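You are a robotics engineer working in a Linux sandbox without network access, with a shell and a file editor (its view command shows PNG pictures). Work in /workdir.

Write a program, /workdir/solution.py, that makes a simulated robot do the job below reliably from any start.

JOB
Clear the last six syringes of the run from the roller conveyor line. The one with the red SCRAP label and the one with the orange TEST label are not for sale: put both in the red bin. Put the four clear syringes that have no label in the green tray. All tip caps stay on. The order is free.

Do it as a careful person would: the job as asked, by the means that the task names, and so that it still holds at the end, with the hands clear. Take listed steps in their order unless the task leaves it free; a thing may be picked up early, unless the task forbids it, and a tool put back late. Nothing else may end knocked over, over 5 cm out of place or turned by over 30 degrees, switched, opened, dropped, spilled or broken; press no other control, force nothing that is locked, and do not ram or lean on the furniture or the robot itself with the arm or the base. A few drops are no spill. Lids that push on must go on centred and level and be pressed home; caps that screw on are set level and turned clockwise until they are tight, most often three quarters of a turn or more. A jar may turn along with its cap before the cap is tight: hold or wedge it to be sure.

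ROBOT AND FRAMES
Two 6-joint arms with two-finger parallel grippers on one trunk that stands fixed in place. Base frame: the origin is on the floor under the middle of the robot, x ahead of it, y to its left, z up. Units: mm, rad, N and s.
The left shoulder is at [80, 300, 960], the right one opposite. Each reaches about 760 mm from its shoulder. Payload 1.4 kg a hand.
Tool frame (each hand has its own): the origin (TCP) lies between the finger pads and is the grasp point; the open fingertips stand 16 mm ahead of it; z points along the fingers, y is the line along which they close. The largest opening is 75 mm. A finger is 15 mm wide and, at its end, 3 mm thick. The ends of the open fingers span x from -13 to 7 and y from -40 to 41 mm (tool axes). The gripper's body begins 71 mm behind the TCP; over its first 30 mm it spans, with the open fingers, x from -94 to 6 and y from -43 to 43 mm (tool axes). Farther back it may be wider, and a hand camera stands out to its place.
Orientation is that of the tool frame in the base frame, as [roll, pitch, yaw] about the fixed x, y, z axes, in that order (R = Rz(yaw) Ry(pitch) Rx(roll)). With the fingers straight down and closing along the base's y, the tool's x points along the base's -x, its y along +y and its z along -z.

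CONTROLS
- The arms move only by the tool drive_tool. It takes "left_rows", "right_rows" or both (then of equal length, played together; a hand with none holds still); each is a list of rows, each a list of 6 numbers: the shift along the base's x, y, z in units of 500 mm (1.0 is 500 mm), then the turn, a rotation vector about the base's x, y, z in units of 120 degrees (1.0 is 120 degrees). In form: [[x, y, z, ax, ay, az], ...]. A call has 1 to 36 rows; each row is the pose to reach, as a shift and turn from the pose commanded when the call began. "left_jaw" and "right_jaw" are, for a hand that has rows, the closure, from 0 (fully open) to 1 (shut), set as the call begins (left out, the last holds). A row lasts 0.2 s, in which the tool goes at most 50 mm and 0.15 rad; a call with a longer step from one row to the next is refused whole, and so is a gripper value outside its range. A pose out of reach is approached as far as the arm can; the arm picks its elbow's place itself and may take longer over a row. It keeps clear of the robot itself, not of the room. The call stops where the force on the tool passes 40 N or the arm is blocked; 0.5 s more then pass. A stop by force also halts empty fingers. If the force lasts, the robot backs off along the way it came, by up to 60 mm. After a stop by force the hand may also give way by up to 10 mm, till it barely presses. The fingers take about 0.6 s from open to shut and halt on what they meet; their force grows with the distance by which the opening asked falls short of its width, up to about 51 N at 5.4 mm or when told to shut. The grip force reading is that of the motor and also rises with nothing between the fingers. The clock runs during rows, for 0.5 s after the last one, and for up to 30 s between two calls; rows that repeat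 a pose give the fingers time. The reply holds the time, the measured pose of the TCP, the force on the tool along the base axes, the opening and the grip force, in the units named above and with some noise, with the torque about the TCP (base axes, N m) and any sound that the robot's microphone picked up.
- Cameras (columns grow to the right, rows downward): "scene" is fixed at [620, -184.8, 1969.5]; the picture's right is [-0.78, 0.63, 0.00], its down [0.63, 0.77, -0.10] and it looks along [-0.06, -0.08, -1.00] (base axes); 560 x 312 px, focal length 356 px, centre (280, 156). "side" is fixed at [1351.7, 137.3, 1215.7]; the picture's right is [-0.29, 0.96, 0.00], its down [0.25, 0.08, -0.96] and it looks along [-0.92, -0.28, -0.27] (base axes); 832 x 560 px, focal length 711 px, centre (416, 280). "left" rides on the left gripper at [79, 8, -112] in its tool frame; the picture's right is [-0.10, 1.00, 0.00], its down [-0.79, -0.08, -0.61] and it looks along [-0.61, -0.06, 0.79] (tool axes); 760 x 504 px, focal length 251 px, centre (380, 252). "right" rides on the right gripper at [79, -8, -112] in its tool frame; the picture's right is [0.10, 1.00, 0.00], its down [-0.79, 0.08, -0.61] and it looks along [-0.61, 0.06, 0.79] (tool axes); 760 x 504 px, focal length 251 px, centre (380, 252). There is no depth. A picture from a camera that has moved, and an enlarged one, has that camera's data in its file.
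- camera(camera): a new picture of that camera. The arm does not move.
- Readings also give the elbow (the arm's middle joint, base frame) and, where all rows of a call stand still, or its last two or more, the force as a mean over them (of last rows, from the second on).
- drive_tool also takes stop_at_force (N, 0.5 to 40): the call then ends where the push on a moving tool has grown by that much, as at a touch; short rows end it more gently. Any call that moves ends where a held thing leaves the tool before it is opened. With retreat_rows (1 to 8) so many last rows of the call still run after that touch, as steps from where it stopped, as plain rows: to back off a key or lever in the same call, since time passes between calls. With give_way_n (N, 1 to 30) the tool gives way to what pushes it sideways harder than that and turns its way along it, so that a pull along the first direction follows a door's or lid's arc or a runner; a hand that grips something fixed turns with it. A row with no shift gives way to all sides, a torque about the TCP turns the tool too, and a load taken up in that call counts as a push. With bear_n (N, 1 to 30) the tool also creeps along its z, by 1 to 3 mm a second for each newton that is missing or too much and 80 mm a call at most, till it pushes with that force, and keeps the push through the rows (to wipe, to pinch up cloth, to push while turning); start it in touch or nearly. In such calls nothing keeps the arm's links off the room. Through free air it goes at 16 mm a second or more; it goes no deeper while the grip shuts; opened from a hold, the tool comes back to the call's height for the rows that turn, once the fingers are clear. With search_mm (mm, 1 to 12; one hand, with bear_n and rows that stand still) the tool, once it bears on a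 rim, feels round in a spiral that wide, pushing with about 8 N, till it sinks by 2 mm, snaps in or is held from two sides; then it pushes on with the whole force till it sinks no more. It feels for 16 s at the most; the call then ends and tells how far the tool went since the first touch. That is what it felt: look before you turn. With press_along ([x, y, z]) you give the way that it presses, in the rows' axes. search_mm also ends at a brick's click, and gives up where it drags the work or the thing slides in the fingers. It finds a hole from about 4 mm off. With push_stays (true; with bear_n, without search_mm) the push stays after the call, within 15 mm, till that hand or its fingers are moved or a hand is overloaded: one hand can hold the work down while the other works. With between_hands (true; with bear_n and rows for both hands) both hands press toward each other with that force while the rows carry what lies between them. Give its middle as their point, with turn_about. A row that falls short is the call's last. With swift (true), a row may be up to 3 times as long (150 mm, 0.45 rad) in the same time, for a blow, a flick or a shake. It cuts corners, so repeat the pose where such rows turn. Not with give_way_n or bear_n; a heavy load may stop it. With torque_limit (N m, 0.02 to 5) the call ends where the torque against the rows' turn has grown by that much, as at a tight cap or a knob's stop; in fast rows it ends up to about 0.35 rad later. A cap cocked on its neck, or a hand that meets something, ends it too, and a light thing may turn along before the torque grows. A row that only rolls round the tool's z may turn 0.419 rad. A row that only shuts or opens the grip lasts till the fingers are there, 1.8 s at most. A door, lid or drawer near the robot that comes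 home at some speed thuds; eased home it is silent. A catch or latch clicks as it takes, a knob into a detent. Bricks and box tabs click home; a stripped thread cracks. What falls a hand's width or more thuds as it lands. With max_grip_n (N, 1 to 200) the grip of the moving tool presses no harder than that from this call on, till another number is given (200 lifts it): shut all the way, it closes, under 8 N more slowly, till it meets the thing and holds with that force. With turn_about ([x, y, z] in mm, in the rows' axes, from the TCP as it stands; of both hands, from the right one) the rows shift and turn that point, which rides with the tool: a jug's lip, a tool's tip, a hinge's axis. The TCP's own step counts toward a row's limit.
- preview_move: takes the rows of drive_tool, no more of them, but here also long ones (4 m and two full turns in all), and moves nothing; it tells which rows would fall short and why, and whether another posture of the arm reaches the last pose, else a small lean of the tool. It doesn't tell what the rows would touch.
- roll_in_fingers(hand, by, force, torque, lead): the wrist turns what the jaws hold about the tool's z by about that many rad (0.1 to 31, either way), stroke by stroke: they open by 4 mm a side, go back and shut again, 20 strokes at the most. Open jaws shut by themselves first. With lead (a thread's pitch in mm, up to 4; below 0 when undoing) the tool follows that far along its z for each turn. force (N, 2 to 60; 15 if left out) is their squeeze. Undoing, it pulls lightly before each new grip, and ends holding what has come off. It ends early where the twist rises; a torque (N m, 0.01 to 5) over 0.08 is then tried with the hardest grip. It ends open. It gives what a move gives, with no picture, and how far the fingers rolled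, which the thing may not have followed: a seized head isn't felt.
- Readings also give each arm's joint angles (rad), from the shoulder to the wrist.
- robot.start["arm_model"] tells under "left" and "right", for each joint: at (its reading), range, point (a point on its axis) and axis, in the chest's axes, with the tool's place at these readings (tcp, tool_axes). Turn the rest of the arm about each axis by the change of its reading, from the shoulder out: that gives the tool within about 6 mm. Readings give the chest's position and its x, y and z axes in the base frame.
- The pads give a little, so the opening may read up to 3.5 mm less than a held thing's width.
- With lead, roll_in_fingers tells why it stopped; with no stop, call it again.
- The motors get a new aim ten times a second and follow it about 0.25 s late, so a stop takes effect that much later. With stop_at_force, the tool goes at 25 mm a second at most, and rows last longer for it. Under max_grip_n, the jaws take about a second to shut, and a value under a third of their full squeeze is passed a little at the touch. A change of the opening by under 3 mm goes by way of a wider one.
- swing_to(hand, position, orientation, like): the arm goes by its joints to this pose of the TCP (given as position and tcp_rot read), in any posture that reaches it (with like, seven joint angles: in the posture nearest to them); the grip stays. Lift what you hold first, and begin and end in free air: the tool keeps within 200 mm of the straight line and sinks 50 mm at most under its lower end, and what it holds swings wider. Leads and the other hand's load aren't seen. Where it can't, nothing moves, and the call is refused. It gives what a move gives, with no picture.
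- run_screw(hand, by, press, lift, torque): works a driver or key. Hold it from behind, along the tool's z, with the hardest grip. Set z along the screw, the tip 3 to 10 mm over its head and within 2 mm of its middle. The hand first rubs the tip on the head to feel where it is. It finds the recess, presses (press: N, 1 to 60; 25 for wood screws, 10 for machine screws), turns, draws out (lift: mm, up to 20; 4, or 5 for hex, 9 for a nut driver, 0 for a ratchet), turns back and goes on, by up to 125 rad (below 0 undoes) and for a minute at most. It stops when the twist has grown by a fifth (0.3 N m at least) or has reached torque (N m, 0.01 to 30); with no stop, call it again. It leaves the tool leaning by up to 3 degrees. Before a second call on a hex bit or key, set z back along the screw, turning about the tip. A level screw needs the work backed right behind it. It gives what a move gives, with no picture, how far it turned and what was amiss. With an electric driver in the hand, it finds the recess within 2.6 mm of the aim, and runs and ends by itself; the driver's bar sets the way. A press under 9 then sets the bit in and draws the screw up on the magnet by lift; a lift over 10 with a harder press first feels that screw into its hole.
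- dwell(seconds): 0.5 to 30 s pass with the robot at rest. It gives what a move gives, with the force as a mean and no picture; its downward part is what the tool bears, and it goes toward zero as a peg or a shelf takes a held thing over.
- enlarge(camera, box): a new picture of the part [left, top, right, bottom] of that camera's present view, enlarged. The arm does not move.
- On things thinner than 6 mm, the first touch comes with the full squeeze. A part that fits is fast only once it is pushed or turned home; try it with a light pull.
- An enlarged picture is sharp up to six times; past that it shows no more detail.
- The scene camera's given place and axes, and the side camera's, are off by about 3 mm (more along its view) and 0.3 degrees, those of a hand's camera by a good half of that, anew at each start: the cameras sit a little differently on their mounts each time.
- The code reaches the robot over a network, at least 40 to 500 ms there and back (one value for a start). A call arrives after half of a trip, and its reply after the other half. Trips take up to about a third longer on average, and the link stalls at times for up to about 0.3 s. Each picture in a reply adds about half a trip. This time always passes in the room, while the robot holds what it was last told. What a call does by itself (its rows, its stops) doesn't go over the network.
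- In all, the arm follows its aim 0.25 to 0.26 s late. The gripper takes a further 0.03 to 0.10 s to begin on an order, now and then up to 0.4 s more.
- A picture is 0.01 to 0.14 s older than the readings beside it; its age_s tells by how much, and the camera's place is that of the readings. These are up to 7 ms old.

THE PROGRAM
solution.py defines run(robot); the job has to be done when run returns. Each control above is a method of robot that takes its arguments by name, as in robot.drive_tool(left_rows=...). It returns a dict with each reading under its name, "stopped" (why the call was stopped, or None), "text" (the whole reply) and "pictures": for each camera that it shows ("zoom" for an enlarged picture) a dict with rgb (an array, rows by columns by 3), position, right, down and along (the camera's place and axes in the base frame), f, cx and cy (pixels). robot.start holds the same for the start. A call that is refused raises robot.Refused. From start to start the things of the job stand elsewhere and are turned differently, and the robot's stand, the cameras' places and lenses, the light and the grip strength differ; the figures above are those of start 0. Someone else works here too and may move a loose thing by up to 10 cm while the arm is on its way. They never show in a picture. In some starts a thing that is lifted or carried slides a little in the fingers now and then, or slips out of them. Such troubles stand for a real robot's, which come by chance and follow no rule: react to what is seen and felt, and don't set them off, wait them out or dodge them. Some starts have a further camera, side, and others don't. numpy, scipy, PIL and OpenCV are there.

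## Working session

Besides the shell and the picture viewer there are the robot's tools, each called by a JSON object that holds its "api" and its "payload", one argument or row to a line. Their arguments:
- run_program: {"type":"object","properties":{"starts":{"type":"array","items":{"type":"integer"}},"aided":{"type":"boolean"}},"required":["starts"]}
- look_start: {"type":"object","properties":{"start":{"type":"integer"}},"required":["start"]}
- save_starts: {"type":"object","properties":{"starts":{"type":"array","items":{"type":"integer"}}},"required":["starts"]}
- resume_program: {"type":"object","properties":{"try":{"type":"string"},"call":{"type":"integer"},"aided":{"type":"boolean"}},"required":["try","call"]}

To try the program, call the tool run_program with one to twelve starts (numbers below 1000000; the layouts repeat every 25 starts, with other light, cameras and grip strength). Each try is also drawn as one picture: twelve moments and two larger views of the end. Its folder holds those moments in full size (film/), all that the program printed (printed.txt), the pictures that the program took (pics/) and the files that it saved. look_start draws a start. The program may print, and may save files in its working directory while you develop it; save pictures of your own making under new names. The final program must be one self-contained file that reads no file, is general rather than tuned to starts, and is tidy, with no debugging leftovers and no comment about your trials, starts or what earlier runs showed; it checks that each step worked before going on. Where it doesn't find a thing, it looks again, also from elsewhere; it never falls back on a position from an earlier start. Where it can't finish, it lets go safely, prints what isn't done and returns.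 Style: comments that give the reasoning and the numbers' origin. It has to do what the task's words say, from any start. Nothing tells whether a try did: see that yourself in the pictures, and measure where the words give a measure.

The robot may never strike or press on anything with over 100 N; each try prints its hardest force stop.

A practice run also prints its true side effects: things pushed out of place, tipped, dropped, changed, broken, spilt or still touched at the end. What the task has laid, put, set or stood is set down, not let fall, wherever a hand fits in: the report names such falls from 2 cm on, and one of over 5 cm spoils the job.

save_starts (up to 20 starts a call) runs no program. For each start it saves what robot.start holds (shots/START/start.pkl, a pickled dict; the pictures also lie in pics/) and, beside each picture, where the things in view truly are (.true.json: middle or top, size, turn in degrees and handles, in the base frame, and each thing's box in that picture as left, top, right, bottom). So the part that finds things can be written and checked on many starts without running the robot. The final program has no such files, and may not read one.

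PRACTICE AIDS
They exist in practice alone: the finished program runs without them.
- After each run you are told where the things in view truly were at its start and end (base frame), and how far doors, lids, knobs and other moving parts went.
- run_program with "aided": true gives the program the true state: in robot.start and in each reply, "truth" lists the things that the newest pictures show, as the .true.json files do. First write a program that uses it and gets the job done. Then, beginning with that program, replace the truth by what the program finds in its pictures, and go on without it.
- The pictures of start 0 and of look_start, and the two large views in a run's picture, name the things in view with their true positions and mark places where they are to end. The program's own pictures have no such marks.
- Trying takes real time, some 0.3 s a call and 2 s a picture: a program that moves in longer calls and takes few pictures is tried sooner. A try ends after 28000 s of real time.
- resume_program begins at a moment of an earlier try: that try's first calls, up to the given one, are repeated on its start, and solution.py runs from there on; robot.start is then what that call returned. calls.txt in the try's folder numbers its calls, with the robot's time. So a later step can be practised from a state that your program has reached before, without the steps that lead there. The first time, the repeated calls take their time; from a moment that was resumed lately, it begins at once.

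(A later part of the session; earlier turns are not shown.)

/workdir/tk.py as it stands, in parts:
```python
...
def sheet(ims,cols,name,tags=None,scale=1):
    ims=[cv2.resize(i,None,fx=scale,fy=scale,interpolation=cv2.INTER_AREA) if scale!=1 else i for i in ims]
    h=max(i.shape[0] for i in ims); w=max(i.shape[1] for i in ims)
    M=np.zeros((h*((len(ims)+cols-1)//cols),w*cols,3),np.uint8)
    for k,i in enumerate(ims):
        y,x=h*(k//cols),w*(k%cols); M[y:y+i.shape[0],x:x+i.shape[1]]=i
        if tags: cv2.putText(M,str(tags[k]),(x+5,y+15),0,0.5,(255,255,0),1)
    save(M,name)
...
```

```bash
cd /workdir && cat solution.py | sed -n 900,1330p
```

```text
    allowed = cell.within_bounds(plan.points) & (np.linalg.norm(plan.points - foot, axis=-1) < FARTHEST)
    headings = np.arange(0, 360, 5) * DEG
    scores = plan.matches(image, pattern, 84, headings) * allowed
    for _ in range(2 * COUNT):
        best, T = plan.peak(scores, headings)
        if best < 0.27:
            return
        # Each pixel counts for one syringe only, or a row of flanges would pass for a further one.
        x, y, _ = place_in(T, plan.points).transpose(2, 0, 1)
        weights = pattern(x, y)
        yield min(best, np.sum(weights * image) / np.sum(weights > 0)), T
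        image[(abs(x) < HALF_LENGTH + 3) & (abs(y) < radius_at(0.95 * x) + 2)] = 0
        # Matches that lie along this one are the same syringe again; one across it may be another.
        for score, across in zip(scores, abs(np.sin(headings - heading_of(T)))):
            if across < np.sin(28 * DEG):
                score[(abs(x) < 130) & (abs(y) < 14 + 50 * across)] = 0


def label_share(view, T):
    """The share of the barrel's middle that is red or orange: half as red as the bin, or more."""
    x, y = grid(np.arange(-32, 8, 1.5), [-5, -2.5, 0, 2.5, 5])
    points = carry(T, np.c_[x, y, np.sqrt(BARREL_R ** 2 - y ** 2)])
    return float(np.mean(sample(view.features, view.pixels(points)[None])[0, :, RED] > 0.3))


def is_bare_roller(view, cell, T):
    """Whether the outline of a syringe at T holds only a roller, which is of much the same shape
    but dark. A barrel stands out all along, though the fingers may hide up to half of it."""
    barrel = carry(T, np.outer(np.linspace(-55, 25, 20), [1, 0, 0]))
    barrel = barrel[abs(place_in(cell.line, barrel)[:, 0]) < ROLLER_HALF]
    return len(barrel) > 10 and sample(standing_out(view, cell, None), view.pixels(barrel)[None]).mean() < 0.25


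def find_syringes(view, cell, before, foot):
    """The spots at which a syringe's outline is found too, the surest first. Glints on the rollers
    and the edges of the rails pass one of the two tests, but hardly both. A label covers most of
    the barrel's middle, but its print and a glint take some of that, so a small share counts."""
    found = []
    for score, rough in spot_syringes(view, cell, before, foot):
        if score > 0.25:
            support, T = cell.search_syringe(view, rough, view.eye, [0, -16, 16, -32, 32])
            T = cell.resting(T, view.eye)
            if cell.box_round(T[:3, 3]):
                # The ground is plain there, but a wall's shadow may swallow one side of the outline.
                is_sure = score * support > 0.2 and support > 0.45
            else:
                is_sure = score * support > 0.25 and (support > 0.6 or cell.in_valley(T))
            if is_sure:
                found.append((score * support, Syringe(T, label_share(view, T) > 0.15)))
    return [syringe for _, syringe in sorted(found, key=lambda entry: -entry[0])]


# ---------------------------------------------------------------- moving the arm

# Friction holds each joint this far (rad) behind its command, in the way that it last turned;
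# fitted to pairs of commanded and read poses.
DEAD_BAND = np.array([2.0, 13.0, 7.0, 5.5, 4.5, 4.0]) / 1000


class Trouble(Exception):
    """Something is not as planned, and the cell has to be looked at again."""


class Arm:
    """The right arm. Its methods take real poses. The readings are off from those by a shift and
    by a twist; the twist comes from sagging joints and so swings round with the first joint."""

    def __init__(self, robot):
        self.robot, self.reach = robot, Reach(robot.start)
        self.shift, self.twist = np.zeros(3), np.eye(3)
        self.take_readings(robot.start)
        self.aim, self.lag = self.reading, np.zeros(6)
        view = View(robot.start["pictures"]["right"])
        self.camera = np.linalg.inv(self.reading) @ view.camera
        self.mount = self.find_mount(view)

    def find_mount(self, view):
        """How far the hand's camera sits from its given place, from where it shows the fingers."""
        def fingers(move):
            edges = outlines(view, [(hand_solids(move @ self.reading, self.width), LIGHT, -5.0)], 4)
            return edges.only(place_in(move @ self.reading, edges.points)[:, 2] > -50)

        fit = fit_edges(view, fingers, twists(2 * np.eye(3)), self.reading[:3, 3])
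        return shifted(np.eye(4), -fit.move[:3, 3] @ self.reading[:3, :3] * (fit.support > 0.4))

    def take_readings(self, reply):
        self.reading = pose(Rotation.from_euler("xyz", reply["right_tcp_rot"]).as_matrix(), reply["right_position"])
        self.width = reply["right_width"]

    def twist_at(self, T):
        swing = about(2, self.reach.bearing(T[..., :3, 3]))
        return swing @ self.twist @ np.swapaxes(swing, -1, -2)

    @property
    def pose(self):
        return pose(self.twist_at(self.reading) @ self.reading[:3, :3], self.reading[:3, 3] + self.shift)

    def is_at(self, T):
        """Take T, as found in a picture, for the tool's real pose."""
        swing = about(2, self.reach.bearing(self.reading[:3, 3]))
        self.twist = swing.T @ T[:3, :3] @ self.reading[:3, :3].T @ swing
        self.shift = T[:3, 3] - self.reading[:3, 3]

    def as_read(self, T):
        return pose(np.swapaxes(self.twist_at(T), -1, -2) @ T[..., :3, :3], T[..., :3, 3] - self.shift)

    def look(self):
        """A new picture from the hand's camera; its given place is also the newest reading."""
        view = View(self.robot.camera(camera="right")["pictures"]["right"])
        self.reading = view.camera @ np.linalg.inv(self.camera)
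        self.place(view)
        return view

    def place(self, view):
        view.camera = self.pose @ self.mount @ self.camera

    def play(self, aims, step=25.0, wait=0, **options):
        """Command these poses in turn, then stay for `wait` rows. A row takes at most `step` mm and
        0.1 rad, two thirds of the robot's limit. Near full stretch a small move whips the elbow
        round and the hand swings far off its readings, so rows are shortened there, as the inverse
        root of the stretch left."""
        path = [self.aim]
        for aim in self.reach.leaned(np.array(aims), 2.5):
            start = path[-1]
            shift, spin = aim[:3, 3] - start[:3, 3], turn_of(aim[:3, :3] @ start[:3, :3].T)
            parts = np.linspace(0, 1, int(max(4 * np.linalg.norm(shift), 1000 * np.linalg.norm(spin))) + 2)[1:, None]
            path += list(pose(turn(parts * spin) @ start[:3, :3], start[:3, 3] + parts * shift))
        path = np.array(path)
        effort = np.max([np.linalg.norm(np.diff(path[:, :3, 3], axis=0), axis=1) / step,
                         np.linalg.norm(np.diff(path[:, :3, :3], axis=0), axis=(1, 2)) / np.sqrt(2) / 0.1,
                         50 * abs(np.diff(np.maximum(self.reach.joints(path)[1], 3) ** -0.5))], 0).cumsum()
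        marks = np.linspace(0, effort[-1], int(effort[-1]) + 2)[1:-1]
        path = path[[*np.searchsorted(effort, marks) + 1] + [-1] * (1 + wait)]
        for part in np.array_split(path, len(path) // 36 + 1):
            rows = np.c_[(part[:, :3, 3] - self.aim[:3, 3]) / 500,
                         turn_of(part[:, :3, :3] @ self.aim[:3, :3].T) / (120 * DEG)]
            reply = self.robot.drive_tool(right_rows=rows.tolist(), **options)
            self.take_readings(reply)
            for change in np.diff(self.reach.joints(np.array([self.aim, *part]))[0], axis=0):
                self.lag = np.clip(self.lag + change, -DEAD_BAND, DEAD_BAND)
            # A call that ends early or falls short leaves the command where the tool has got to.
            fell_short = "out of reach" in reply["text"]
            self.aim = self.reading if reply["stopped"] or fell_short else part[-1]
            if reply["stopped"]:
                raise Trouble(f"a move was stopped ({reply['stopped']})")
            if np.linalg.norm(self.aim[:3, 3] - part[-1, :3, 3]) > 25:
                raise Trouble("a move fell short")

    def grip(self, opening):
        self.play([self.aim], wait=4, right_jaw=float(np.clip(1 - opening / 75, 0, 1)), max_grip_n=GRIP_FORCE)

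    def straight_over(self, reading, heights):
        """Poses at these heights over a reading, leaned outward so as to stretch the arm no more."""
        slack = np.clip(self.reach.slack(reading, [3]), 5, SLACK)
        return self.reach.leaned(shifted(reading, np.outer(heights, UP)), slack)

    def creep(self, T, height=0.0, step=10.0):
        """A short way to a pose, or to a height over it, to within about 2 mm. The command keeps its
        present lead over the tool, which bears the arm's weight, and crosses the dead band of each
        joint that turns back."""
        wanted, = self.straight_over(self.as_read(T), [height])
        goal, now, aim = self.reach.joints(np.array([wanted, self.reading, self.aim]))[0]
        lag = np.clip(self.lag + 4 * (goal - now), -DEAD_BAND, DEAD_BAND)
        command = self.reach.tool(aim + goal - now + lag - self.lag) @ np.linalg.inv(self.reach.tool(aim)) @ self.aim
        if wanted[2, 3] < self.reading[2, 3] - 2:
            # Near full stretch the shoulder turns up as the tool sinks; that must not lift the tool.
            command[2, 3] = min(command[2, 3], self.aim[2, 3])
        self.play([command], step, wait=1)

    def lower(self, T):
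        """Down to a pose; tells whether it got there. The joints are soft, so a collision shows
        as a lag long before the force reading tells; short steps keep it to a few newtons. A step
        nearly doubles where the shoulder sticks, so the last is the shortest."""
        top = self.pose[2, 3] - T[2, 3]
        for height in [*np.linspace(top, min(top, 6), int(abs(top - 6) / 13) + 2)[1:], 0]:
            if height < top - 6 and self.pose[2, 3] < T[2, 3] + height + 3:
                continue
            # A joint that merely sticks comes along at the second attempt.
            for _ in range(2):
                self.creep(T, height)
                if self.pose[2, 3] < T[2, 3] + height + 6:
                    break
            else:
                return False
        return True

    def rise(self, height):
        self.play(self.straight_over(self.reading, np.linspace(0, height, 6)[2:]), step=12.0)

    def angles(self, T):
        """The tool's heading (from the bearing of the arm's foot), pitch and roll: see tool_turn."""
        heading, roll, pitch = Rotation.from_matrix(T[:3, :3] @ about(0, np.pi)).as_euler("ZXY")
        return np.array([wrap(heading - self.reach.bearing(T[:3, 3])), -pitch, roll])

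    def travel(self, goal, blocks, load=np.zeros((0, 3)), **options):
        """To a pose by way of free air, as low as the blocks allow for the hand and for its load
        (points in the tool frame). The tool leans outward where it could not reach otherwise."""
        start, a, b = self.pose, self.angles(self.pose), self.angles(goal)
        n = int(max(np.linalg.norm(goal[:3, 3] - start[:3, 3]) / 20, np.abs(b - a).max() / 0.08)) + 2
        places, (heading, pitch, roll) = np.linspace(start[:3, 3], goal[:3, 3], n), np.linspace(a, b, n).T
        # The way bends round the arm's foot, 260 mm off it unless one of its ends is nearer; on
        # the straight way, the folded arm could swing into the trunk.
        outward = (places - self.reach.foot) * [1, 1, 0]
        radius = np.linalg.norm(outward, axis=1, keepdims=True)
        places += unit(outward) * np.maximum(min(radius[[0, -1]].min(), 260) - radius, 0)
        path = pose(tool_turn(heading + self.reach.bearing(places), pitch, roll), places)
        points = np.concatenate([hand_points(self.width), load])
        for _ in range(2):
            read = self.reach.leaned(self.as_read(path), SLACK)
            leaned = pose(self.twist_at(path) @ read[:, :3, :3], path[:, :3, 3])
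            lift = np.maximum(lift_needed(carry(leaned, points), TRAVEL_GAP, blocks), 0)
            # Rise early and sink late, at no more than 15 mm a row.
            apart = abs(np.subtract.outer(np.arange(n), np.arange(n)))
            path[:, 2, 3] += (lift - 15 * np.maximum(apart - 1, 0)).max(1)
        self.play(self.reach.leaned(self.as_read(path), SLACK), **options)


# ---------------------------------------------------------------- choosing grasps and releases

@dataclass(frozen=True)
class Pinch:
    places: tuple       # where along the syringe, from its middle
    thickness: float    # of what is pinched there
    opening: float      # on the way down
    depth: float        # of the fingertips below the barrel's axis
    press: float        # how far beyond that they are commanded
    roll: float         # the most degrees by which the hand may lean sideways to gain reach


# Places at which the 15 mm wide fingers are clear of the flange and of the barrel's shoulder.
BARREL_PLACES = (-30, -15, 0, 12, 22)
# In a valley the fingertips can get no lower than the crowns of the two rollers, so they are set
# down on these. With more roll, the lower one would stop short of the barrel's widest part.
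IN_VALLEY = Pinch(BARREL_PLACES, 2 * BARREL_R, 34.0, 1.5, 7.0, 7.5)
# Elsewhere they stop half way to the ground; in the tray they must fit between the ribs.
LOOSE = Pinch((-48, *BARREL_PLACES), 2 * BARREL_R, 32.0, 4.0, 4.0, 22.5)
IN_TRAY = Pinch((-48, *BARREL_PLACES), 2 * BARREL_R, 25.0, 4.0, 3.0, 15.0)
# The cap juts out over the rail, so a leaning hand can get round it. It then bears only the
# syringe's own weight, on a short way to a valley where the barrel can be reached.
BY_CAP = Pinch((52, 58), 7.5, 18.0, 3.0, 6.0, 30.0)
LET_GO_OPENING = 25.0   # 3.5 mm a side off the barrel
LONGEST_FALL = 45.0     # mm; the job allows 50
HOVER = 45.0            # mm over a grasp, from where the hand's camera checks it
# Points on a syringe, for tests of its clearance.
LOAD = np.concatenate([revolved(np.eye(4), [(x, r)])[::3] for x, r in
                       [(-75, 12), (-67, FLANGE_R)] + [(x, BARREL_R) for x in (-50, -30, -10, 10, 30)]
                       + [(x, 4) for x in (45, 60, 75)]])


# All costs below are weighed against each other in one unit: a millimetre of fall at the release.

def spots_in(cell, box, foot):
    """Poses in which a syringe may be laid into a box, and what each costs. The side away from
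    the arm's foot is filled first, so that the leaning hand need not reach over the others. The
    bin's walls are high, so there it keeps 8 mm off them, for the error of the hand and the hold."""
    T = cell.boxes[box]
    if box is TRAY:
        # The outer lanes are aimed at 2 mm inward, to give the flange as much room as the barrel.
        x, y, heading = grid([0], [-1.5 * LANE + 2, -0.5 * LANE, 0.5 * LANE, 1.5 * LANE - 2], [0, np.pi])
    else:
        x, y, heading, flip = grid([-5, 0, 5], np.arange(-37.5, 38, 7.5), np.arange(-30, 31, 6) * DEG, [0, np.pi])
        heading = heading + flip
    spots = level(x, y, WALL + LYING, heading)
    room = np.array(box.size[:2]) / 2 - WALL - abs(carry(spots, LOAD)[..., :2]).max(1)
    fits = room.min(1) > (8 if box is BIN else 0)
    spots, room = T @ spots[fits], room[fits]
    cost = 30 * cell.crowd(spots, 0.6 * LANE) - 0.03 * np.linalg.norm(spots[:, :3, 3] - foot, axis=1)
    if box is BIN:
        cost += 0.7 * np.maximum(14 - room, 0).sum(1) + 10 * abs(np.sin(heading_of(spots) - heading_of(T)))
    return spots, cost - cost.min()


def free_valleys(cell, foot):
    """Poses in which a syringe may be laid back on the rollers, and what each costs: best are
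    those a little over half the arm's reach away, where any grasp can be made."""
    valley, backward = grid(np.arange(-12, 12) + 0.5, [0, 1])
    # Laid backward, it rests its flange on the rail.
    spots = cell.line @ level(0, valley * PITCH, VALLEY_Z - ROLLER_Z + 6 * backward, np.pi * backward)
    far = abs(np.linalg.norm(spots[:, :3, 3] - foot, axis=1) - 500)
    return spots, 200 * cell.crowd(spots, 1.5 * PITCH) + 25 * backward + 0.1 * far


def pinches(facing, along, pitch, depth):
    """Tool poses in the frame of a syringe, with the fingertips' lowest corner `depth` mm below
    its axis and `along` mm from its middle."""
    R = tool_turn(facing, pitch, 0)
    corner = TIP + np.multiply.outer(-np.sign(pitch), [FINGER_FRONT[-1], 0, 0])
    return pose(R, np.stack(np.broadcast_arrays(along, 0, -depth), -1) - np.einsum("nij,nj->ni", R, corner))


def rolled(syringes, holds, rolls):
    """Tool poses for every syringe pose, hold and roll about the syringe's axis, in that order."""
    return syringes[:, None, None] @ pose(about(0, rolls), np.zeros(3)) @ holds[:, None]


def reach_cost(arm, tools, rise):
    """Small for poses that are well within reach, also `rise` mm higher; infinite out of reach."""
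    slack = np.minimum(*(arm.reach.slack(arm.as_read(shifted(tools, up * UP))) for up in (0, rise)))
    return np.where(slack > 4, 0.5 * np.maximum(SLACK + 6 - slack, 0) + 40 / np.maximum(slack, 4), np.inf)


def clearance(tools, opening, blocks, at_tips):
    """How far tool poses must rise for the hand to be clear, by `at_tips` mm at the fingertips.
    The tool's turn is known to a few degrees, so the margin grows with the distance from them."""
    points = hand_points(opening)
    margin = at_tips + 0.06 * np.linalg.norm(points - TIP, axis=1)
    return np.concatenate([lift_needed(carry(part, points), margin, blocks)
                           for part in np.array_split(tools, len(tools) // 2000 + 1)])


def releases(arm, cell, place, holds, near=None):
    """For each hold, the best way to lay its syringe down at a place: its cost and the tool pose.
    The cost is mostly the height in mm from which the syringe has to be let go; if the hand is
    already there, the way from its pose `near` counts too."""
    spots, spot_cost = free_valleys(cell, arm.reach.foot) if place is LINE else spots_in(cell, place, arm.reach.foot)
    rolls = np.arange(-48, 49, 6) * DEG
    tools = rolled(spots, holds, rolls)
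    cost = np.zeros(tools.shape[:3]) + spot_cost[:, None, None] + 6 * rolls ** 2
    if near is not None:
        cost += 0.05 * np.linalg.norm(tools[..., :2, 3] - near[:2, 3], axis=-1)
        cost += 4 * np.linalg.norm(tools[..., :3, :3] - near[:3, :3], axis=(-2, -1))
    blocks = cell.blocks()
    lift = np.full(cost.shape, 2.0)
    if place is not LINE:
        lift[:] = lift_needed(carry(spots, LOAD), 2.0, blocks)[:, None, None]
    # Only the promising poses are worth the test of the whole hand. The fingertips must stay over
    # the tray's ribs: opened within a lane, they would wedge there and lift the tray.
    rough = cost + lift + reach_cost(arm, tools, 2 * TRAVEL_GAP)
    fair = rough < rough.min((0, 2), keepdims=True) + LONGEST_FALL
    lift[fair] = np.maximum(lift[fair], clearance(tools[fair], LET_GO_OPENING, blocks, 3.5))
    tools = shifted(tools, lift[..., None] * UP)
    cost[fair] += reach_cost(arm, tools[fair], 2 * TRAVEL_GAP)
    # Falls beyond 14 mm count threefold, to stay under 2 cm in spite of the arm's error.
    cost = np.where(fair & (lift < LONGEST_FALL), cost + lift + 2 * np.maximum(lift - 14, 0), np.inf)
    if place is TRAY:
        # The hand's camera has to see the tray past the bin, which may stand right beside it.
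        eyes = (tools[fair] @ arm.camera)[:, :3, 3]
        sight_lines = np.linspace(eyes, (eyes + cell.boxes[TRAY][:3, 3]) / 2, 6, axis=1)
        cost[fair] += 0.5 * np.maximum(lift_needed(sight_lines, 15.0, [box_block(cell.boxes[BIN], BIN_SIZE)]), 0)
    choices = []
    for hold in range(len(holds)):
        spot, roll = np.unravel_index(cost[:, hold].argmin(), cost[:, hold].shape)
        choices.append((cost[spot, hold, roll], tools[spot, hold, roll]))
    return choices


def choose_grasp(arm, cell, syringe, pinch):
    """The tool pose for picking a syringe up, in its frame, or None. The pitch stays in the hold
    and decides how the hand can lean in the box, so grasp and release are chosen together.
    Beyond 45 degrees of pitch the hand's camera would come down to the conveyor's cover."""
    facing, along, pitch = grid([0, np.pi], pinch.places, np.arange(-45, 21, 7.5) * DEG)
    holds, rolls = pinches(facing, along, pitch, pinch.depth), np.arange(-pinch.roll, pinch.roll + 1, 2.5) * DEG
    tools = rolled(syringe.pose[None], holds, rolls)[0]
    cost = reach_cost(arm, tools, 20) + 2.5 * abs(rolls) / DEG
    # Best is a pinch at the centre of mass, pitched a little so that the camera sees it well.
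    cost += (0.004 * (along + 10) ** 2 + 16 * (pitch + 15 * DEG) ** 2)[:, None]
    able = np.isfinite(cost)
    # The conveyor may be touched, but the boxes would be pushed away.
    margin = -0.5 if cell.over_line(syringe.pose[:3, 3]) else 2.5
    hindered = np.maximum(clearance(tools[able], pinch.opening, cell.blocks(syringe), margin), 0)
    cost[able] += np.where(hindered < 12, 10 * hindered, np.inf)
    best = np.argsort(cost.min(1))[:20]
    best = best[np.isfinite(cost.min(1)[best])]
    if not len(best):
        return None
    choices = releases(arm, cell, LINE if pinch is BY_CAP else syringe.box, holds[best])
    hold = best[np.argmin(cost.min(1)[best] + [min(release_cost, 500) for release_cost, _ in choices])]
    return np.linalg.inv(syringe.pose) @ tools[hold, cost[hold].argmin()]


# ---------------------------------------------------------------- the job

# Places from the arm's foot at which the folded arm hides nothing of the work from above.
PARKS = ([150, 190], [220, 20])


class Job:
    def __init__(self, robot):
        self.robot, self.arm, self.cell = robot, Arm(robot), Cell()
        self.held = None        # the syringe in the fingers; its pose is where it was picked up
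        self.hold = None        # the tool's pose in the frame of that syringe
        self.pinch = IN_VALLEY  # how it is held
        self.errors = {}        # the hand's error as last measured at the conveyor and at each box
        self.before = None      # the first view of the whole cell from above
        self.misses = []        # the places at which a syringe was reached for in vain, and how
        self.troubles = 0       # how many steps in a row have gone wrong

    # ---- looking at the whole cell

    def folded(self, offset, z, pitch):
        place = np.append(self.arm.reach.foot[:2] + offset, z)
        return pose(tool_turn(self.arm.reach.bearing(place), pitch, 0), place)

    def scene_view(self):
        x, y = grid(*(np.arange(low, high, 40) for low, high in AREA.T))
        points = np.c_[x, y, np.full(len(x), LINE_TOP)]
        points = points[np.linalg.norm(points - self.arm.reach.foot, axis=1) < FARTHEST + HALF_LENGTH]
        if self.cell.complete:
            points = points[self.cell.within_bounds(points)]
        view = sharpened(self.robot, self.robot.camera(camera="scene")["pictures"]["scene"], points)
        view.hidden = covered(view, self.arm.reach.solids(self.arm.pose))
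        return view

    def overviews(self, known):
        """Views of the cell, each from elsewhere, and whether it was taken with the arm parked.
        If the scene camera does not show all, the hand's camera looks from three bearings."""
        arm = self.arm
        if self.held:
            # A syringe waits low over the rollers, in case it slips.
            self.carry_to(shifted(self.release_at(LINE), HOVER * UP), known)
            yield self.scene_view(), False
            return
        for offset in PARKS:
            arm.travel(self.folded(offset, 1020, -20 * DEG), known.blocks())
            yield self.scene_view(), True
        for bearing in np.array([25, -15, -55]) * DEG:
            offset = 330 * np.array([np.cos(bearing), np.sin(bearing)])
            arm.travel(self.folded(offset, 1080, -10 * DEG), [], right_jaw=0.0)
            view = arm.look()
            if self.cell.complete:
                self.locate_hand(view, LINE, 7, 3, spread=12)
            view.hidden = covered(view, arm.reach.solids(arm.pose)[:3] + hand_solids(arm.pose, arm.width))
            yield view, False

    def add_syringes(self, view, is_parked):
        cell = self.cell
        for syringe in find_syringes(view, cell, self.before if is_parked else None, self.arm.reach.foot):
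            is_hidden = self.held and cell.over_line(syringe.pose[:3, 3])
            if len(cell.syringes) < COUNT and not is_hidden and not any(map(syringe.coincides, cell.syringes)):
                cell.syringes.append(syringe)
        if is_parked and self.before is None:
```

```bash
cd /workdir && cat solution.py | sed -n 1330,1720p
```

```text
        if is_parked and self.before is None:
            view.hidden |= covered(view, [box_solid(T, box) for box, T in cell.boxes.items()]
                                   + [solid for s in cell.syringes for solid in syringe_solids(s.pose)])
            self.before = view

    def survey(self):
        """Find the boxes and the syringes anew, and look from elsewhere while any is missing."""
        known, foot = self.cell, self.arm.reach.foot
        cell = Cell(known.line, known.blocked)
        if self.held:
            # The hand will hide part of the conveyor, so what lay there is taken to lie there still.
            cell.syringes = [s for s in known.syringes if known.over_line(s.pose[:3, 3])]
        unsearched = []
        for view, is_parked in self.overviews(known):
            for box in (TRAY, BIN):
                T = None if box in cell.boxes else find_box(view, box)
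                if T is not None:
                    cell.boxes[box] = T
            if cell.line is None and TRAY in cell.boxes:
                cell.line = find_line(view, (cell.boxes[TRAY][:3, 3] + foot) / 2)
            # Syringes can be told from their ground only once it is known what that ground is.
            unsearched.append((view, is_parked))
            if not cell.complete:
                continue
            self.cell = cell
            while unsearched:
                self.add_syringes(*unsearched.pop(0))
            if len(cell.syringes) == COUNT:
                break
        if not cell.complete:
            raise Trouble("the conveyor, the tray or the bin was not found")

    # ---- looking with the hand's camera

    def load(self):
        return carry(np.linalg.inv(self.hold), LOAD) if self.held else np.zeros((0, 3))

    def visible_in(self, view, with_load=True):
        """A filter that drops the edges which the hand or its load may cover."""
        solids = hand_solids(self.arm.pose, self.arm.width)
        if with_load and self.held:
            solids += syringe_solids(self.arm.pose @ np.linalg.inv(self.hold))
        return uncovered(view, solids)

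    def landmark_edges(self, view, landmark, move, spread):
        """The edges of a box, or of the rollers by the hand and of the syringes between them."""
        cell, tool = self.cell, self.arm.pose[:3, 3]
        if landmark is BIN:
            return box_edges(view, move @ cell.boxes[BIN], BIN)
        if landmark is TRAY:
            # Its ribs may be hidden by its syringes, and any part of it by the bin.
            inside = [solid for s in cell.syringes if cell.box_round(s.pose[:3, 3]) is TRAY
                      for solid in syringe_solids(move @ s.pose)]
            edges = uncovered(view, inside)(box_edges(view, move @ cell.boxes[TRAY], TRAY))
            return edges and beside_bin(edges, view.eye, move @ cell.boxes[BIN])
        middle = round(place_in(cell.line, tool)[1] / PITCH)
        near = [s for s in cell.syringes if cell.in_valley(s.pose)
                and abs(place_in(cell.line, s.pose[:3, 3])[1] / PITCH - middle) < spread + 1]
        edges = outlines(view, rollers(move @ cell.line, middle - spread, middle + spread)
                         + [(syringe_solids(move @ s.pose), LIGHT, 4.0) for s in near])
        return edges and Cell(move @ cell.line).above_covers(edges, view.eye)

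    def locate_hand(self, view, landmark, mm, degrees, spread=4):
        """Correct the hand's pose by a thing whose place is known; tells whether it was found."""
        visible = self.visible_in(view)
        # The rollers all look alike, so a wider search could only mistake one for its neighbour.
        fit = fit_edges(view, lambda move: visible(self.landmark_edges(view, landmark, move, spread)),
                        twists(mm * np.eye(3), degrees * DEG * np.eye(3)), self.arm.pose[:3, 3],
                        restarts=0 if landmark is LINE else 16)
        found = np.linalg.inv(fit.move) @ self.arm.pose
        if landmark is LINE:
            is_found = fit.support > 0.55
        else:
            # A wrong pose can match two thirds of a box's edges, and a box has no room for a 5 mm
            # error. A jump of three times the usual error means that the box itself has been moved,
            # unless a new look from above keeps showing it in the same place.
            jump = np.linalg.norm(found[:2, 3] - self.arm.pose[:2, 3])
            is_found = fit.support > 0.7 and fit.weakest > 0.15 and fit.doubt < 4.5 and jump < 20 + 3 * self.troubles
        if is_found:
            self.arm.is_at(found)
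            self.arm.place(view)
        return is_found

    def sight(self, landmark, rough=False, needed=True):
        """Find the hand by the conveyor or a box. After a long move it may be off by some 7 mm
        and 3 degrees, after a short one by a third of that."""
        view = self.arm.look()
        if self.locate_hand(view, landmark, *((7, 3) if rough else (2.5, 1))):
            self.errors[landmark] = self.arm.shift, self.arm.twist
        elif needed:
            # The fault may lie in the error measured here before, so that is not used again.
            self.errors.pop(landmark, None)
            self.expect_error_of(landmark)
            raise Trouble(f"the {landmark.name} does not look as expected")
        return view

    def expect_error_of(self, landmark):
        """Go by the hand's error as last measured there, or else at the conveyor, which stands fast."""
        self.arm.shift, self.arm.twist = self.errors.get(landmark) or self.errors.get(LINE) or (np.zeros(3), np.eye(3))

    def sight_syringe(self, view, syringe, rough=False):
        """Correct a syringe's pose; from above, it may even have been seen the wrong way round."""
        cell, visible = self.cell, self.visible_in(view)
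        if rough:
            support, T = cell.search_syringe(view, syringe.pose, syringe.pose[:3, 3] + 1e4 * UP, [0, -12, 12], visible)
        else:
            fit = cell.fit_syringe(view, syringe.pose, 3, visible)
            support, T = fit.support, fit.move @ syringe.pose
        # Glare may bleach the ground along one whole side of it.
        if support < (0.55 if rough else 0.4) or (rough and is_bare_roller(view, cell, T)):
            raise Trouble("a syringe is not where it was")
        syringe.pose = T

    def sight_load(self, view):
        """Measure how the syringe sits in the fingers; it can slide and swivel between the pads."""
        self.check_grip()
        tool, visible = self.arm.pose, self.visible_in(view, with_load=False)
        believed, pinched = tool @ np.linalg.inv(self.hold), carry(tool, TIP[None])[0]
        along, across, upward = believed[:3, 0], tool[:3, 1], believed[:3, 2]
        # Fingertips that stood on the rollers hold the barrel at a well-known depth.
        depth = 0.7 if self.pinch is IN_VALLEY else 2.0
        freedom = twists([2 * along, depth * upward, 0.2 * across], [1.5 * DEG * across, DEG * upward])

        def fit_from(slide, swivel, yaw):
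            R = turn((swivel * across + yaw * upward) * DEG)
            T = pose(R, pinched - R @ pinched) @ shifted(believed, slide * along)
            fit = fit_edges(view, lambda move: visible(outlines(view, [(syringe_solids(move @ T), ANY, 3.5)], 3)),
                            freedom, pinched)
            return fit.support, fit.move @ T, np.hypot(slide, swivel)

        support, T, _ = fit_from(0, 0, 0)
        if support < 0.75:
            # Seen almost end on, many poses look alike; a big change needs better evidence.
            starts = grid(np.arange(-18, 19, 9), np.arange(-18, 19, 6), [-4, 0, 4])
            found = max(map(fit_from, *starts), key=lambda found: found[0] - 0.003 * found[2])
            if found[0] > 0.84:
                support, T, _ = found
        if support < 0.6:
            raise Trouble("the syringe sits askew in the fingers")
        self.hold = np.linalg.inv(T) @ tool

    # ---- moving a syringe

    def is_gripping(self):
        """The pads give a little, so the opening reads up to 3.5 mm less than what they hold."""
        return -4 < self.arm.width - self.pinch.thickness < 1.5

    def check_grip(self):
        if not self.is_gripping():
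            raise Trouble("the syringe is not between the fingers")

    def pick(self, syringe, pinch):
        """Take hold of a syringe and lift it. The grasp is chosen anew if the closer look shows
        that the syringe lies otherwise than it seemed from above."""
        arm, cell = self.arm, self.cell
        landmark, in_valley = cell.landmark_by(syringe), cell.in_valley(syringe.pose)

        def over(height):
            return shifted(syringe.pose @ grasp, height * UP)

        for _ in range(3):
            grasp, planned = choose_grasp(arm, cell, syringe, pinch), syringe.pose
            if grasp is None:
                raise Trouble("the fingers cannot get at a syringe")
            arm.travel(over(HOVER), cell.blocks(), right_jaw=1 - pinch.opening / 75)
            self.sight_syringe(self.sight(landmark, rough=True, needed=in_valley), syringe, rough=True)
            if planned[:3, 0] @ syringe.pose[:3, 0] > 0.95 and arm.reach.slack(arm.as_read(over(10))) > 3:
                break
        else:
            raise Trouble("it is unclear how a syringe lies")
        if cell.is_done(syringe):
            raise Trouble("a syringe is in its place after all")
        # At 28 mm the fingertips are still over the syringe's flange and the tray's rim.
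        if in_valley:
            arm.play([arm.as_read(over(28))])
        elif not arm.lower(over(28)):
            raise Trouble("something is in the way of the hand")
        # The fingertips pass the syringe with 3 to 8 mm to spare, so they must be within 3 mm.
        for height in (20, 16, 13):
            arm.creep(over(height))
            self.sight_syringe(self.sight(landmark, needed=in_valley), syringe)
            if abs(place_in(over(height), arm.pose[:3, 3])[1]) < 3:
                break
        arm.creep(over(9), step=5.0)
        # Press once, unless the hand has sunk that far by itself, and again if it hangs high.
        # Hard fingertips meet hard rollers, so this goes at only 10 mm a second.
        for enough in (2 - pinch.press, 3):
            if arm.pose[2, 3] > over(enough)[2, 3]:
                arm.creep(over(-pinch.press), step=2.0)
        self.pinch = pinch
        arm.grip(0)
        self.check_grip()
        # The pads centre the syringe between them, but touch too little of it to turn it.
        local = np.linalg.inv(arm.pose) @ syringe.pose
        pinched = local[:3, 3] + local[:3, 0] * place_in(local, TIP)[0]
        self.held, self.hold = syringe, np.linalg.inv(shifted(local, [0, -pinched[1], 0]))
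        cell.syringes.remove(syringe)
        arm.rise(HOVER)
        self.check_grip()
        # Shut on the cap, the fingers hide the whole syringe from the hand's camera.
        if pinch is not BY_CAP:
            self.sight_load(arm.look())

    def carry_to(self, goal, cell):
        """Carry the syringe along the conveyor and over the table, not across the gap to the floor.
        The hand stays higher than the bin near the boxes, since these may have been moved."""
        arm = self.arm
        blocks = cell.blocks() + [block(T, 0, 0, 200, 200, TABLE_Z + box.size[2]) for box, T in cell.boxes.items()]
        ends = [place for place in (arm.pose[:3, 3], goal[:3, 3]) if cell.over_line(place)]
        if len(ends) == 1:
            across, _, height = place_in(cell.line, ends[0])
            corner = carry(cell.line, np.array([[across, place_in(cell.line, cell.boxes[TRAY][:3, 3])[1], height]]))[0]
            way = polyline([ends[0], corner], 10)
            way = way[np.linalg.norm((way - arm.reach.foot)[:, :2], axis=1) < 580]
            if len(way) > 3:
                on_line = arm.pose if cell.over_line(arm.pose[:3, 3]) else goal
                arm.travel(pose(on_line[:3, :3], way[-1]), cell.blocks(), self.load())
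        arm.travel(goal, blocks, self.load())
        self.check_grip()

    def set_down(self, release):
        """Lower the syringe, let go and draw the hand out."""
        arm = self.arm
        top = arm.pose[2, 3] - release[2, 3]
        if not arm.lower(release):
            self.cell.blocked.append((release @ np.linalg.inv(self.hold))[:3, 3])
            raise Trouble("something is in the way of the syringe")
        self.check_grip()
        arm.grip(LET_GO_OPENING)
        if arm.width < LET_GO_OPENING - 1.2:
            # Something holds the fingers from outside, and would be lifted along.
            arm.grip(arm.width - 3.2)
        self.held = None
        arm.rise(top + 20)

    def release_at(self, place, near=None):
        arm = self.arm
        (cost, release), = releases(arm, self.cell, place, self.hold[None], near)
        if not np.isfinite(cost):
            raise Trouble(f"the {place.name} is out of reach")
        return release

    def put(self):
        """Take the held syringe to its box, line the hand up there and set the syringe down."""
        arm, cell, box = self.arm, self.cell, self.held.box
        self.expect_error_of(box)
        release = self.release_at(box)
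        self.carry_to(release, cell)
        try:
            view = self.sight(box, rough=True)
        except Trouble:
            # From higher up, more of the box is in view.
            arm.rise(HOVER)
            view = self.sight(box, rough=True)
        self.sight_load(view)
        release = self.release_at(box, release)
        for _ in range(3):
            # Half way through the gap over the rim, the joints already bear as they will at the end.
            arm.travel(shifted(release, 20 * UP), cell.blocks(), self.load())
            arm.creep(release, arm.pose[2, 3] - release[2, 3] - TRAVEL_GAP / 2)
            # If this closer look keeps failing, the one from above has to do.
            self.sight_load(self.sight(box, needed=self.troubles < 2))
            release = self.release_at(box, release)
            if np.linalg.norm(release[:2, 3] - arm.pose[:2, 3]) < 6:
                break
        self.set_down(release)

    def needs_new_hold(self):
        """Whether the syringe had better be laid back and taken anew where the arm is free to lean:
        if it hangs by its cap, or if that shortens a long fall into its box by 15 mm (45 in cost)."""
        arm, cell, box = self.arm, self.cell, self.held.box
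        if self.pinch is BY_CAP:
            return True
        valleys, valley_cost = free_valleys(cell, arm.reach.foot)
        again = Syringe(valleys[valley_cost.argmin()], self.held.labelled)
        (cost, _), = releases(arm, cell, box, self.hold[None])
        if cost < 45 or np.linalg.norm(again.pose[:3, 3] - self.held.pose[:3, 3]) < 3 * PITCH:
            return False
        hold = choose_grasp(arm, cell, again, IN_VALLEY)
        return hold is not None and releases(arm, cell, box, hold[None])[0][0] + 45 < cost

    def lay_back(self):
        """Lay the syringe on the rollers, to take hold of it anew."""
        self.expect_error_of(LINE)
        release = self.release_at(LINE)
        self.carry_to(shifted(release, HOVER * UP), self.cell)
        self.sight(LINE, rough=True, needed=False)
        self.set_down(release)

    def let_go(self):
        """The last resort: lower the syringe onto whatever lies below, feeling for it, and open."""
        for _ in range(15):
            height = self.arm.pose[2, 3]
            self.arm.creep(shifted(self.arm.pose, -10 * UP))
            if self.arm.pose[2, 3] > height - 3:
                break
        self.held = None
        self.back_off()

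    def back_off(self):
        """After a trouble: keep a syringe that is still held well, let go of anything else, and rise."""
        if not (self.held and self.is_gripping()):
            self.held = None
            self.arm.grip(max(self.arm.width + 8, LET_GO_OPENING))
        self.arm.rise(np.clip(TABLE_Z + BIN_SIZE[2] + HOVER - self.arm.pose[2, 3], 10, None))

    # ---- the whole

    def next_pick(self):
        """The misplaced syringe to take next and its pinch, or None. Loose ones go first, from the
        top, unless they keep making trouble; then those by the tray, so that none is carried over
        another. What was missed twice waits; so does a fetch by the cap, which needs free valleys."""
        cell, options = self.cell, []
        for syringe in (s for s in cell.syringes if not cell.is_done(s)):
            place = syringe.pose[:3, 3]
            if cell.in_valley(syringe.pose):
                ways, rank = (IN_VALLEY, BY_CAP), cell.beyond(TRAY, place)
            else:
                ways = (IN_TRAY,) if cell.box_round(place) is TRAY else (LOOSE, BY_CAP)
                rank = (0 if self.troubles < 2 else 5000) - place[2]
            for pinch in ways:
                missed = sum(np.linalg.norm(place - old) < 15 and how is pinch for old, how in self.misses)
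                if missed < 4:
                    options.append(((missed // 2, pinch is BY_CAP, rank), syringe, pinch))
        for _, syringe, pinch in sorted(options, key=lambda option: option[0]):
            self.expect_error_of(cell.landmark_by(syringe))
            if choose_grasp(self.arm, cell, syringe, pinch) is not None:
                return syringe, pinch
        return None

    def step(self):
        """Look at the cell and move one syringe; tells whether there was any to move. After three
        troubles in a row, a syringe that is still held is laid down, to be taken anew."""
        self.survey()
        if self.held and self.troubles >= 3:
            self.lay_back()
            return True
        if not self.held:
            chosen = self.next_pick()
            if chosen is None:
                return False
            syringe, pinch = chosen
            self.misses.append((syringe.pose[:3, 3], pinch))    # until it is in the fingers
            self.pick(syringe, pinch)
            self.misses.pop()
        if self.needs_new_hold():
            self.lay_back()
        else:
            self.put()
        return True

    def attempt(self, action):
        """The action's result, or None after a trouble, from which the hand has then backed off.
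        A picture with nothing to fit can make the algebra fail; that is a trouble like any other."""
        try:
            return action()
        except (Trouble, self.robot.Refused, np.linalg.LinAlgError) as trouble:
            print(f"Backing off, since {trouble}.")
        with suppress(Trouble, self.robot.Refused):
            self.back_off()
        return None

    def work(self):
        """Step by step until nothing is left to move. The bounds on the steps only make sure that a
        hopeless job ends, with the syringe laid down and the hand clear."""
        for _ in range(6 * COUNT):
            moved = self.attempt(self.step)
            if moved is False:
                return
            self.troubles = 0 if moved else self.troubles + 1
            if self.troubles >= 10:
                break
        if self.held:
            self.attempt(self.lay_back)
        if self.held:
            self.attempt(self.let_go)
        self.attempt(self.survey)

    def report(self):
        for box, wanted in ((TRAY, PLAIN), (BIN, LABELLED)):
            there = sum(s.box is box and self.cell.is_done(s) for s in self.cell.syringes)
            print(f"{'Done' if there == wanted else 'NOT DONE'}: {there} of {wanted} syringes seen in the {box.name}.")


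def run(robot):
    job = Job(robot)
    job.work()
    job.report()
```

```bash
cd /workdir && ls runs/030_start414/pics | grep png | tail -30; sed -n 160,190p runs/030_start414/calls.txt; cat tk.py | head -60
```

```text
170_right.png
173_right.png
180_scene.png
181_zoom.png
182_zoom.png
183_zoom.png
184_zoom.png
185_zoom.png
186_zoom.png
189_right.png
192_right.png
197_right.png
201_right.png
203_right.png
207_scene.png
208_zoom.png
209_zoom.png
210_zoom.png
211_zoom.png
212_zoom.png
213_zoom.png
216_right.png
219_right.png
230_scene.png
231_zoom.png
232_zoom.png
233_zoom.png
234_zoom.png
235_zoom.png
236_zoom.png
160 314.8 s drive_tool
161 316.4 s drive_tool
162 316.9 s camera
163 318.9 s drive_tool
164 321.9 s drive_tool
165 324.9 s drive_tool
166 326.9 s drive_tool
167 327.4 s camera
168 332.4 s drive_tool
169 337.0 s drive_tool
170 337.6 s camera
171 339.9 s drive_tool
172 340.4 s camera
173 342.1 s drive_tool
174 347.0 s drive_tool
175 349.0 s drive_tool
176 349.5 s camera
177 350.2 s enlarge
178 351.0 s enlarge
179 351.7 s enlarge
180 352.5 s enlarge
181 353.3 s enlarge
182 354.0 s enlarge
183 358.4 s drive_tool
184 363.4 s drive_tool
185 363.9 s camera
186 365.7 s drive_tool
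187 367.3 s drive_tool
188 367.8 s camera
189 369.8 s drive_tool
190 371.4 s drive_tool
import numpy as np, cv2, json, pickle
from PIL import Image
def proj(p,X):
    d=np.asarray(X,float)-p['position']; z=d@p['along']
    return np.stack([p['cx']+p['f']*(d@p['right'])/z, p['cy']+p['f']*(d@p['down'])/z],-1)
def ray(p,u,v):
    return np.asarray(p['along'])+np.multiply.outer((np.asarray(u)-p['cx'])/p['f'],p['right'])+np.multiply.outer((np.asarray(v)-p['cy'])/p['f'],p['down'])
def hit(p,u,v,z):
    d=ray(p,u,v); return p['position']+d*((z-p['position'][2])/d[...,2])[...,None]
def ortho(p,c,z,w,h,res,yaw=0):
    a=np.array([np.cos(yaw),np.sin(yaw),0]); b=np.array([np.sin(yaw),-np.cos(yaw),0])
    U,V=np.meshgrid(np.arange(-w/2,w/2,res),np.arange(-h/2,h/2,res))
    X=np.array([c[0],c[1],z])+U[...,None]*a+V[...,None]*b
    q=(proj(p,X)-0.5).astype(np.float32)
    return cv2.remap(p['rgb'],q[...,0],q[...,1],cv2.INTER_CUBIC)
def load(path):
    p=json.load(open(path+'.json'))
    p={k:(np.array(v) if isinstance(v,list) else v) for k,v in p.items()}
    p['rgb']=np.array(Image.open(path+'.png').convert('RGB')); return p
def grid(im,w,h,res,step=10):
    im=im.copy()
    for x in np.arange(-(w//2//step)*step,w/2,step):
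        u=int(round((x+w/2)/res)); cv2.line(im,(u,0),(u,8 if x%50 else 20),(255,255,0),1)
        if x%20==0: cv2.putText(im,str(int(x)),(u-8,32),0,0.35,(255,255,0))
    for y in np.arange(-(h//2//step)*step,h/2,step):
        v=int(round((y+h/2)/res)); cv2.line(im,(0,v),(8 if y%50 else 20,v),(255,255,0),1)
        cv2.putText(im,str(int(y)),(22,v+4),0,0.35,(255,255,0))
    return im
def save(im,name): Image.fromarray(im).save('/workdir/view/'+name+'.png')
import glob
def lastrun(n=1): return sorted(glob.glob('/workdir/runs/*'))[-n]
def sheet(ims,cols,name,tags=None,scale=1):
    ims=[cv2.resize(i,None,fx=scale,fy=scale,interpolation=cv2.INTER_AREA) if scale!=1 else i for i in ims]
    h=max(i.shape[0] for i in ims); w=max(i.shape[1] for i in ims)
    M=np.zeros((h*((len(ims)+cols-1)//cols),w*cols,3),np.uint8)
    for k,i in enumerate(ims):
        y,x=h*(k//cols),w*(k%cols); M[y:y+i.shape[0],x:x+i.shape[1]]=i
        if tags: cv2.putText(M,str(tags[k]),(x+5,y+15),0,0.5,(255,255,0),1)
    save(M,name)
def scat(x,y,c,xl,yl,w=250,h=200,title=''):
    im=np.full((h,w,3),255,np.uint8); X=lambda v:int((v-xl[0])/(xl[1]-xl[0])*(w-1)); Y=lambda v:int((yl[1]-v)/(yl[1]-yl[0])*(h-1))
    for k in np.linspace(*yl,9): cv2.line(im,(0,Y(k)),(w,Y(k)),(225,225,225))
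    cv2.line(im,(X(0),0),(X(0),h),(120,120,120)); cv2.line(im,(0,Y(0)),(w,Y(0)),(120,120,120)); cv2.rectangle(im,(0,0),(w-1,h-1),(0,0,0))
    c=np.asarray(c,float); c=(c-c.min())/(np.ptp(c)+1e-9)
    for a,b,k in zip(x,y,c): cv2.circle(im,(X(a),Y(np.clip(b,*yl))),2,(int(255*k),0,int(255*(1-k))),-1)
    return cv2.putText(im,title,(3,12),0,.4,(0,0,0))
```

```bash
cd /workdir && python3 -c "
import tk,numpy as np
from PIL import Image
ims=[np.array(Image.open(f'runs/030_start414/pics/{n}_right.png').convert('RGB')) for n in (201,203,216,219)]
tk.sheet(ims,2,'a',tags=[201,203,216,219])
"; ls runs/030_start414; cat runs/030_start414/pics/201_right.json | head -40
```

```text
calls.txt
film
film.png
pics
printed.txt
solution.py
{"position": [550.0, -61.9, 1068.5], "right": [0.8873, 0.1184, 0.4457], "down": [-0.2445, -0.6986, 0.6725], "along": [0.3909, -0.7056, -0.591], "f": 251.2, "cx": 380.0, "cy": 252.0, "age_s": 0.103}
```

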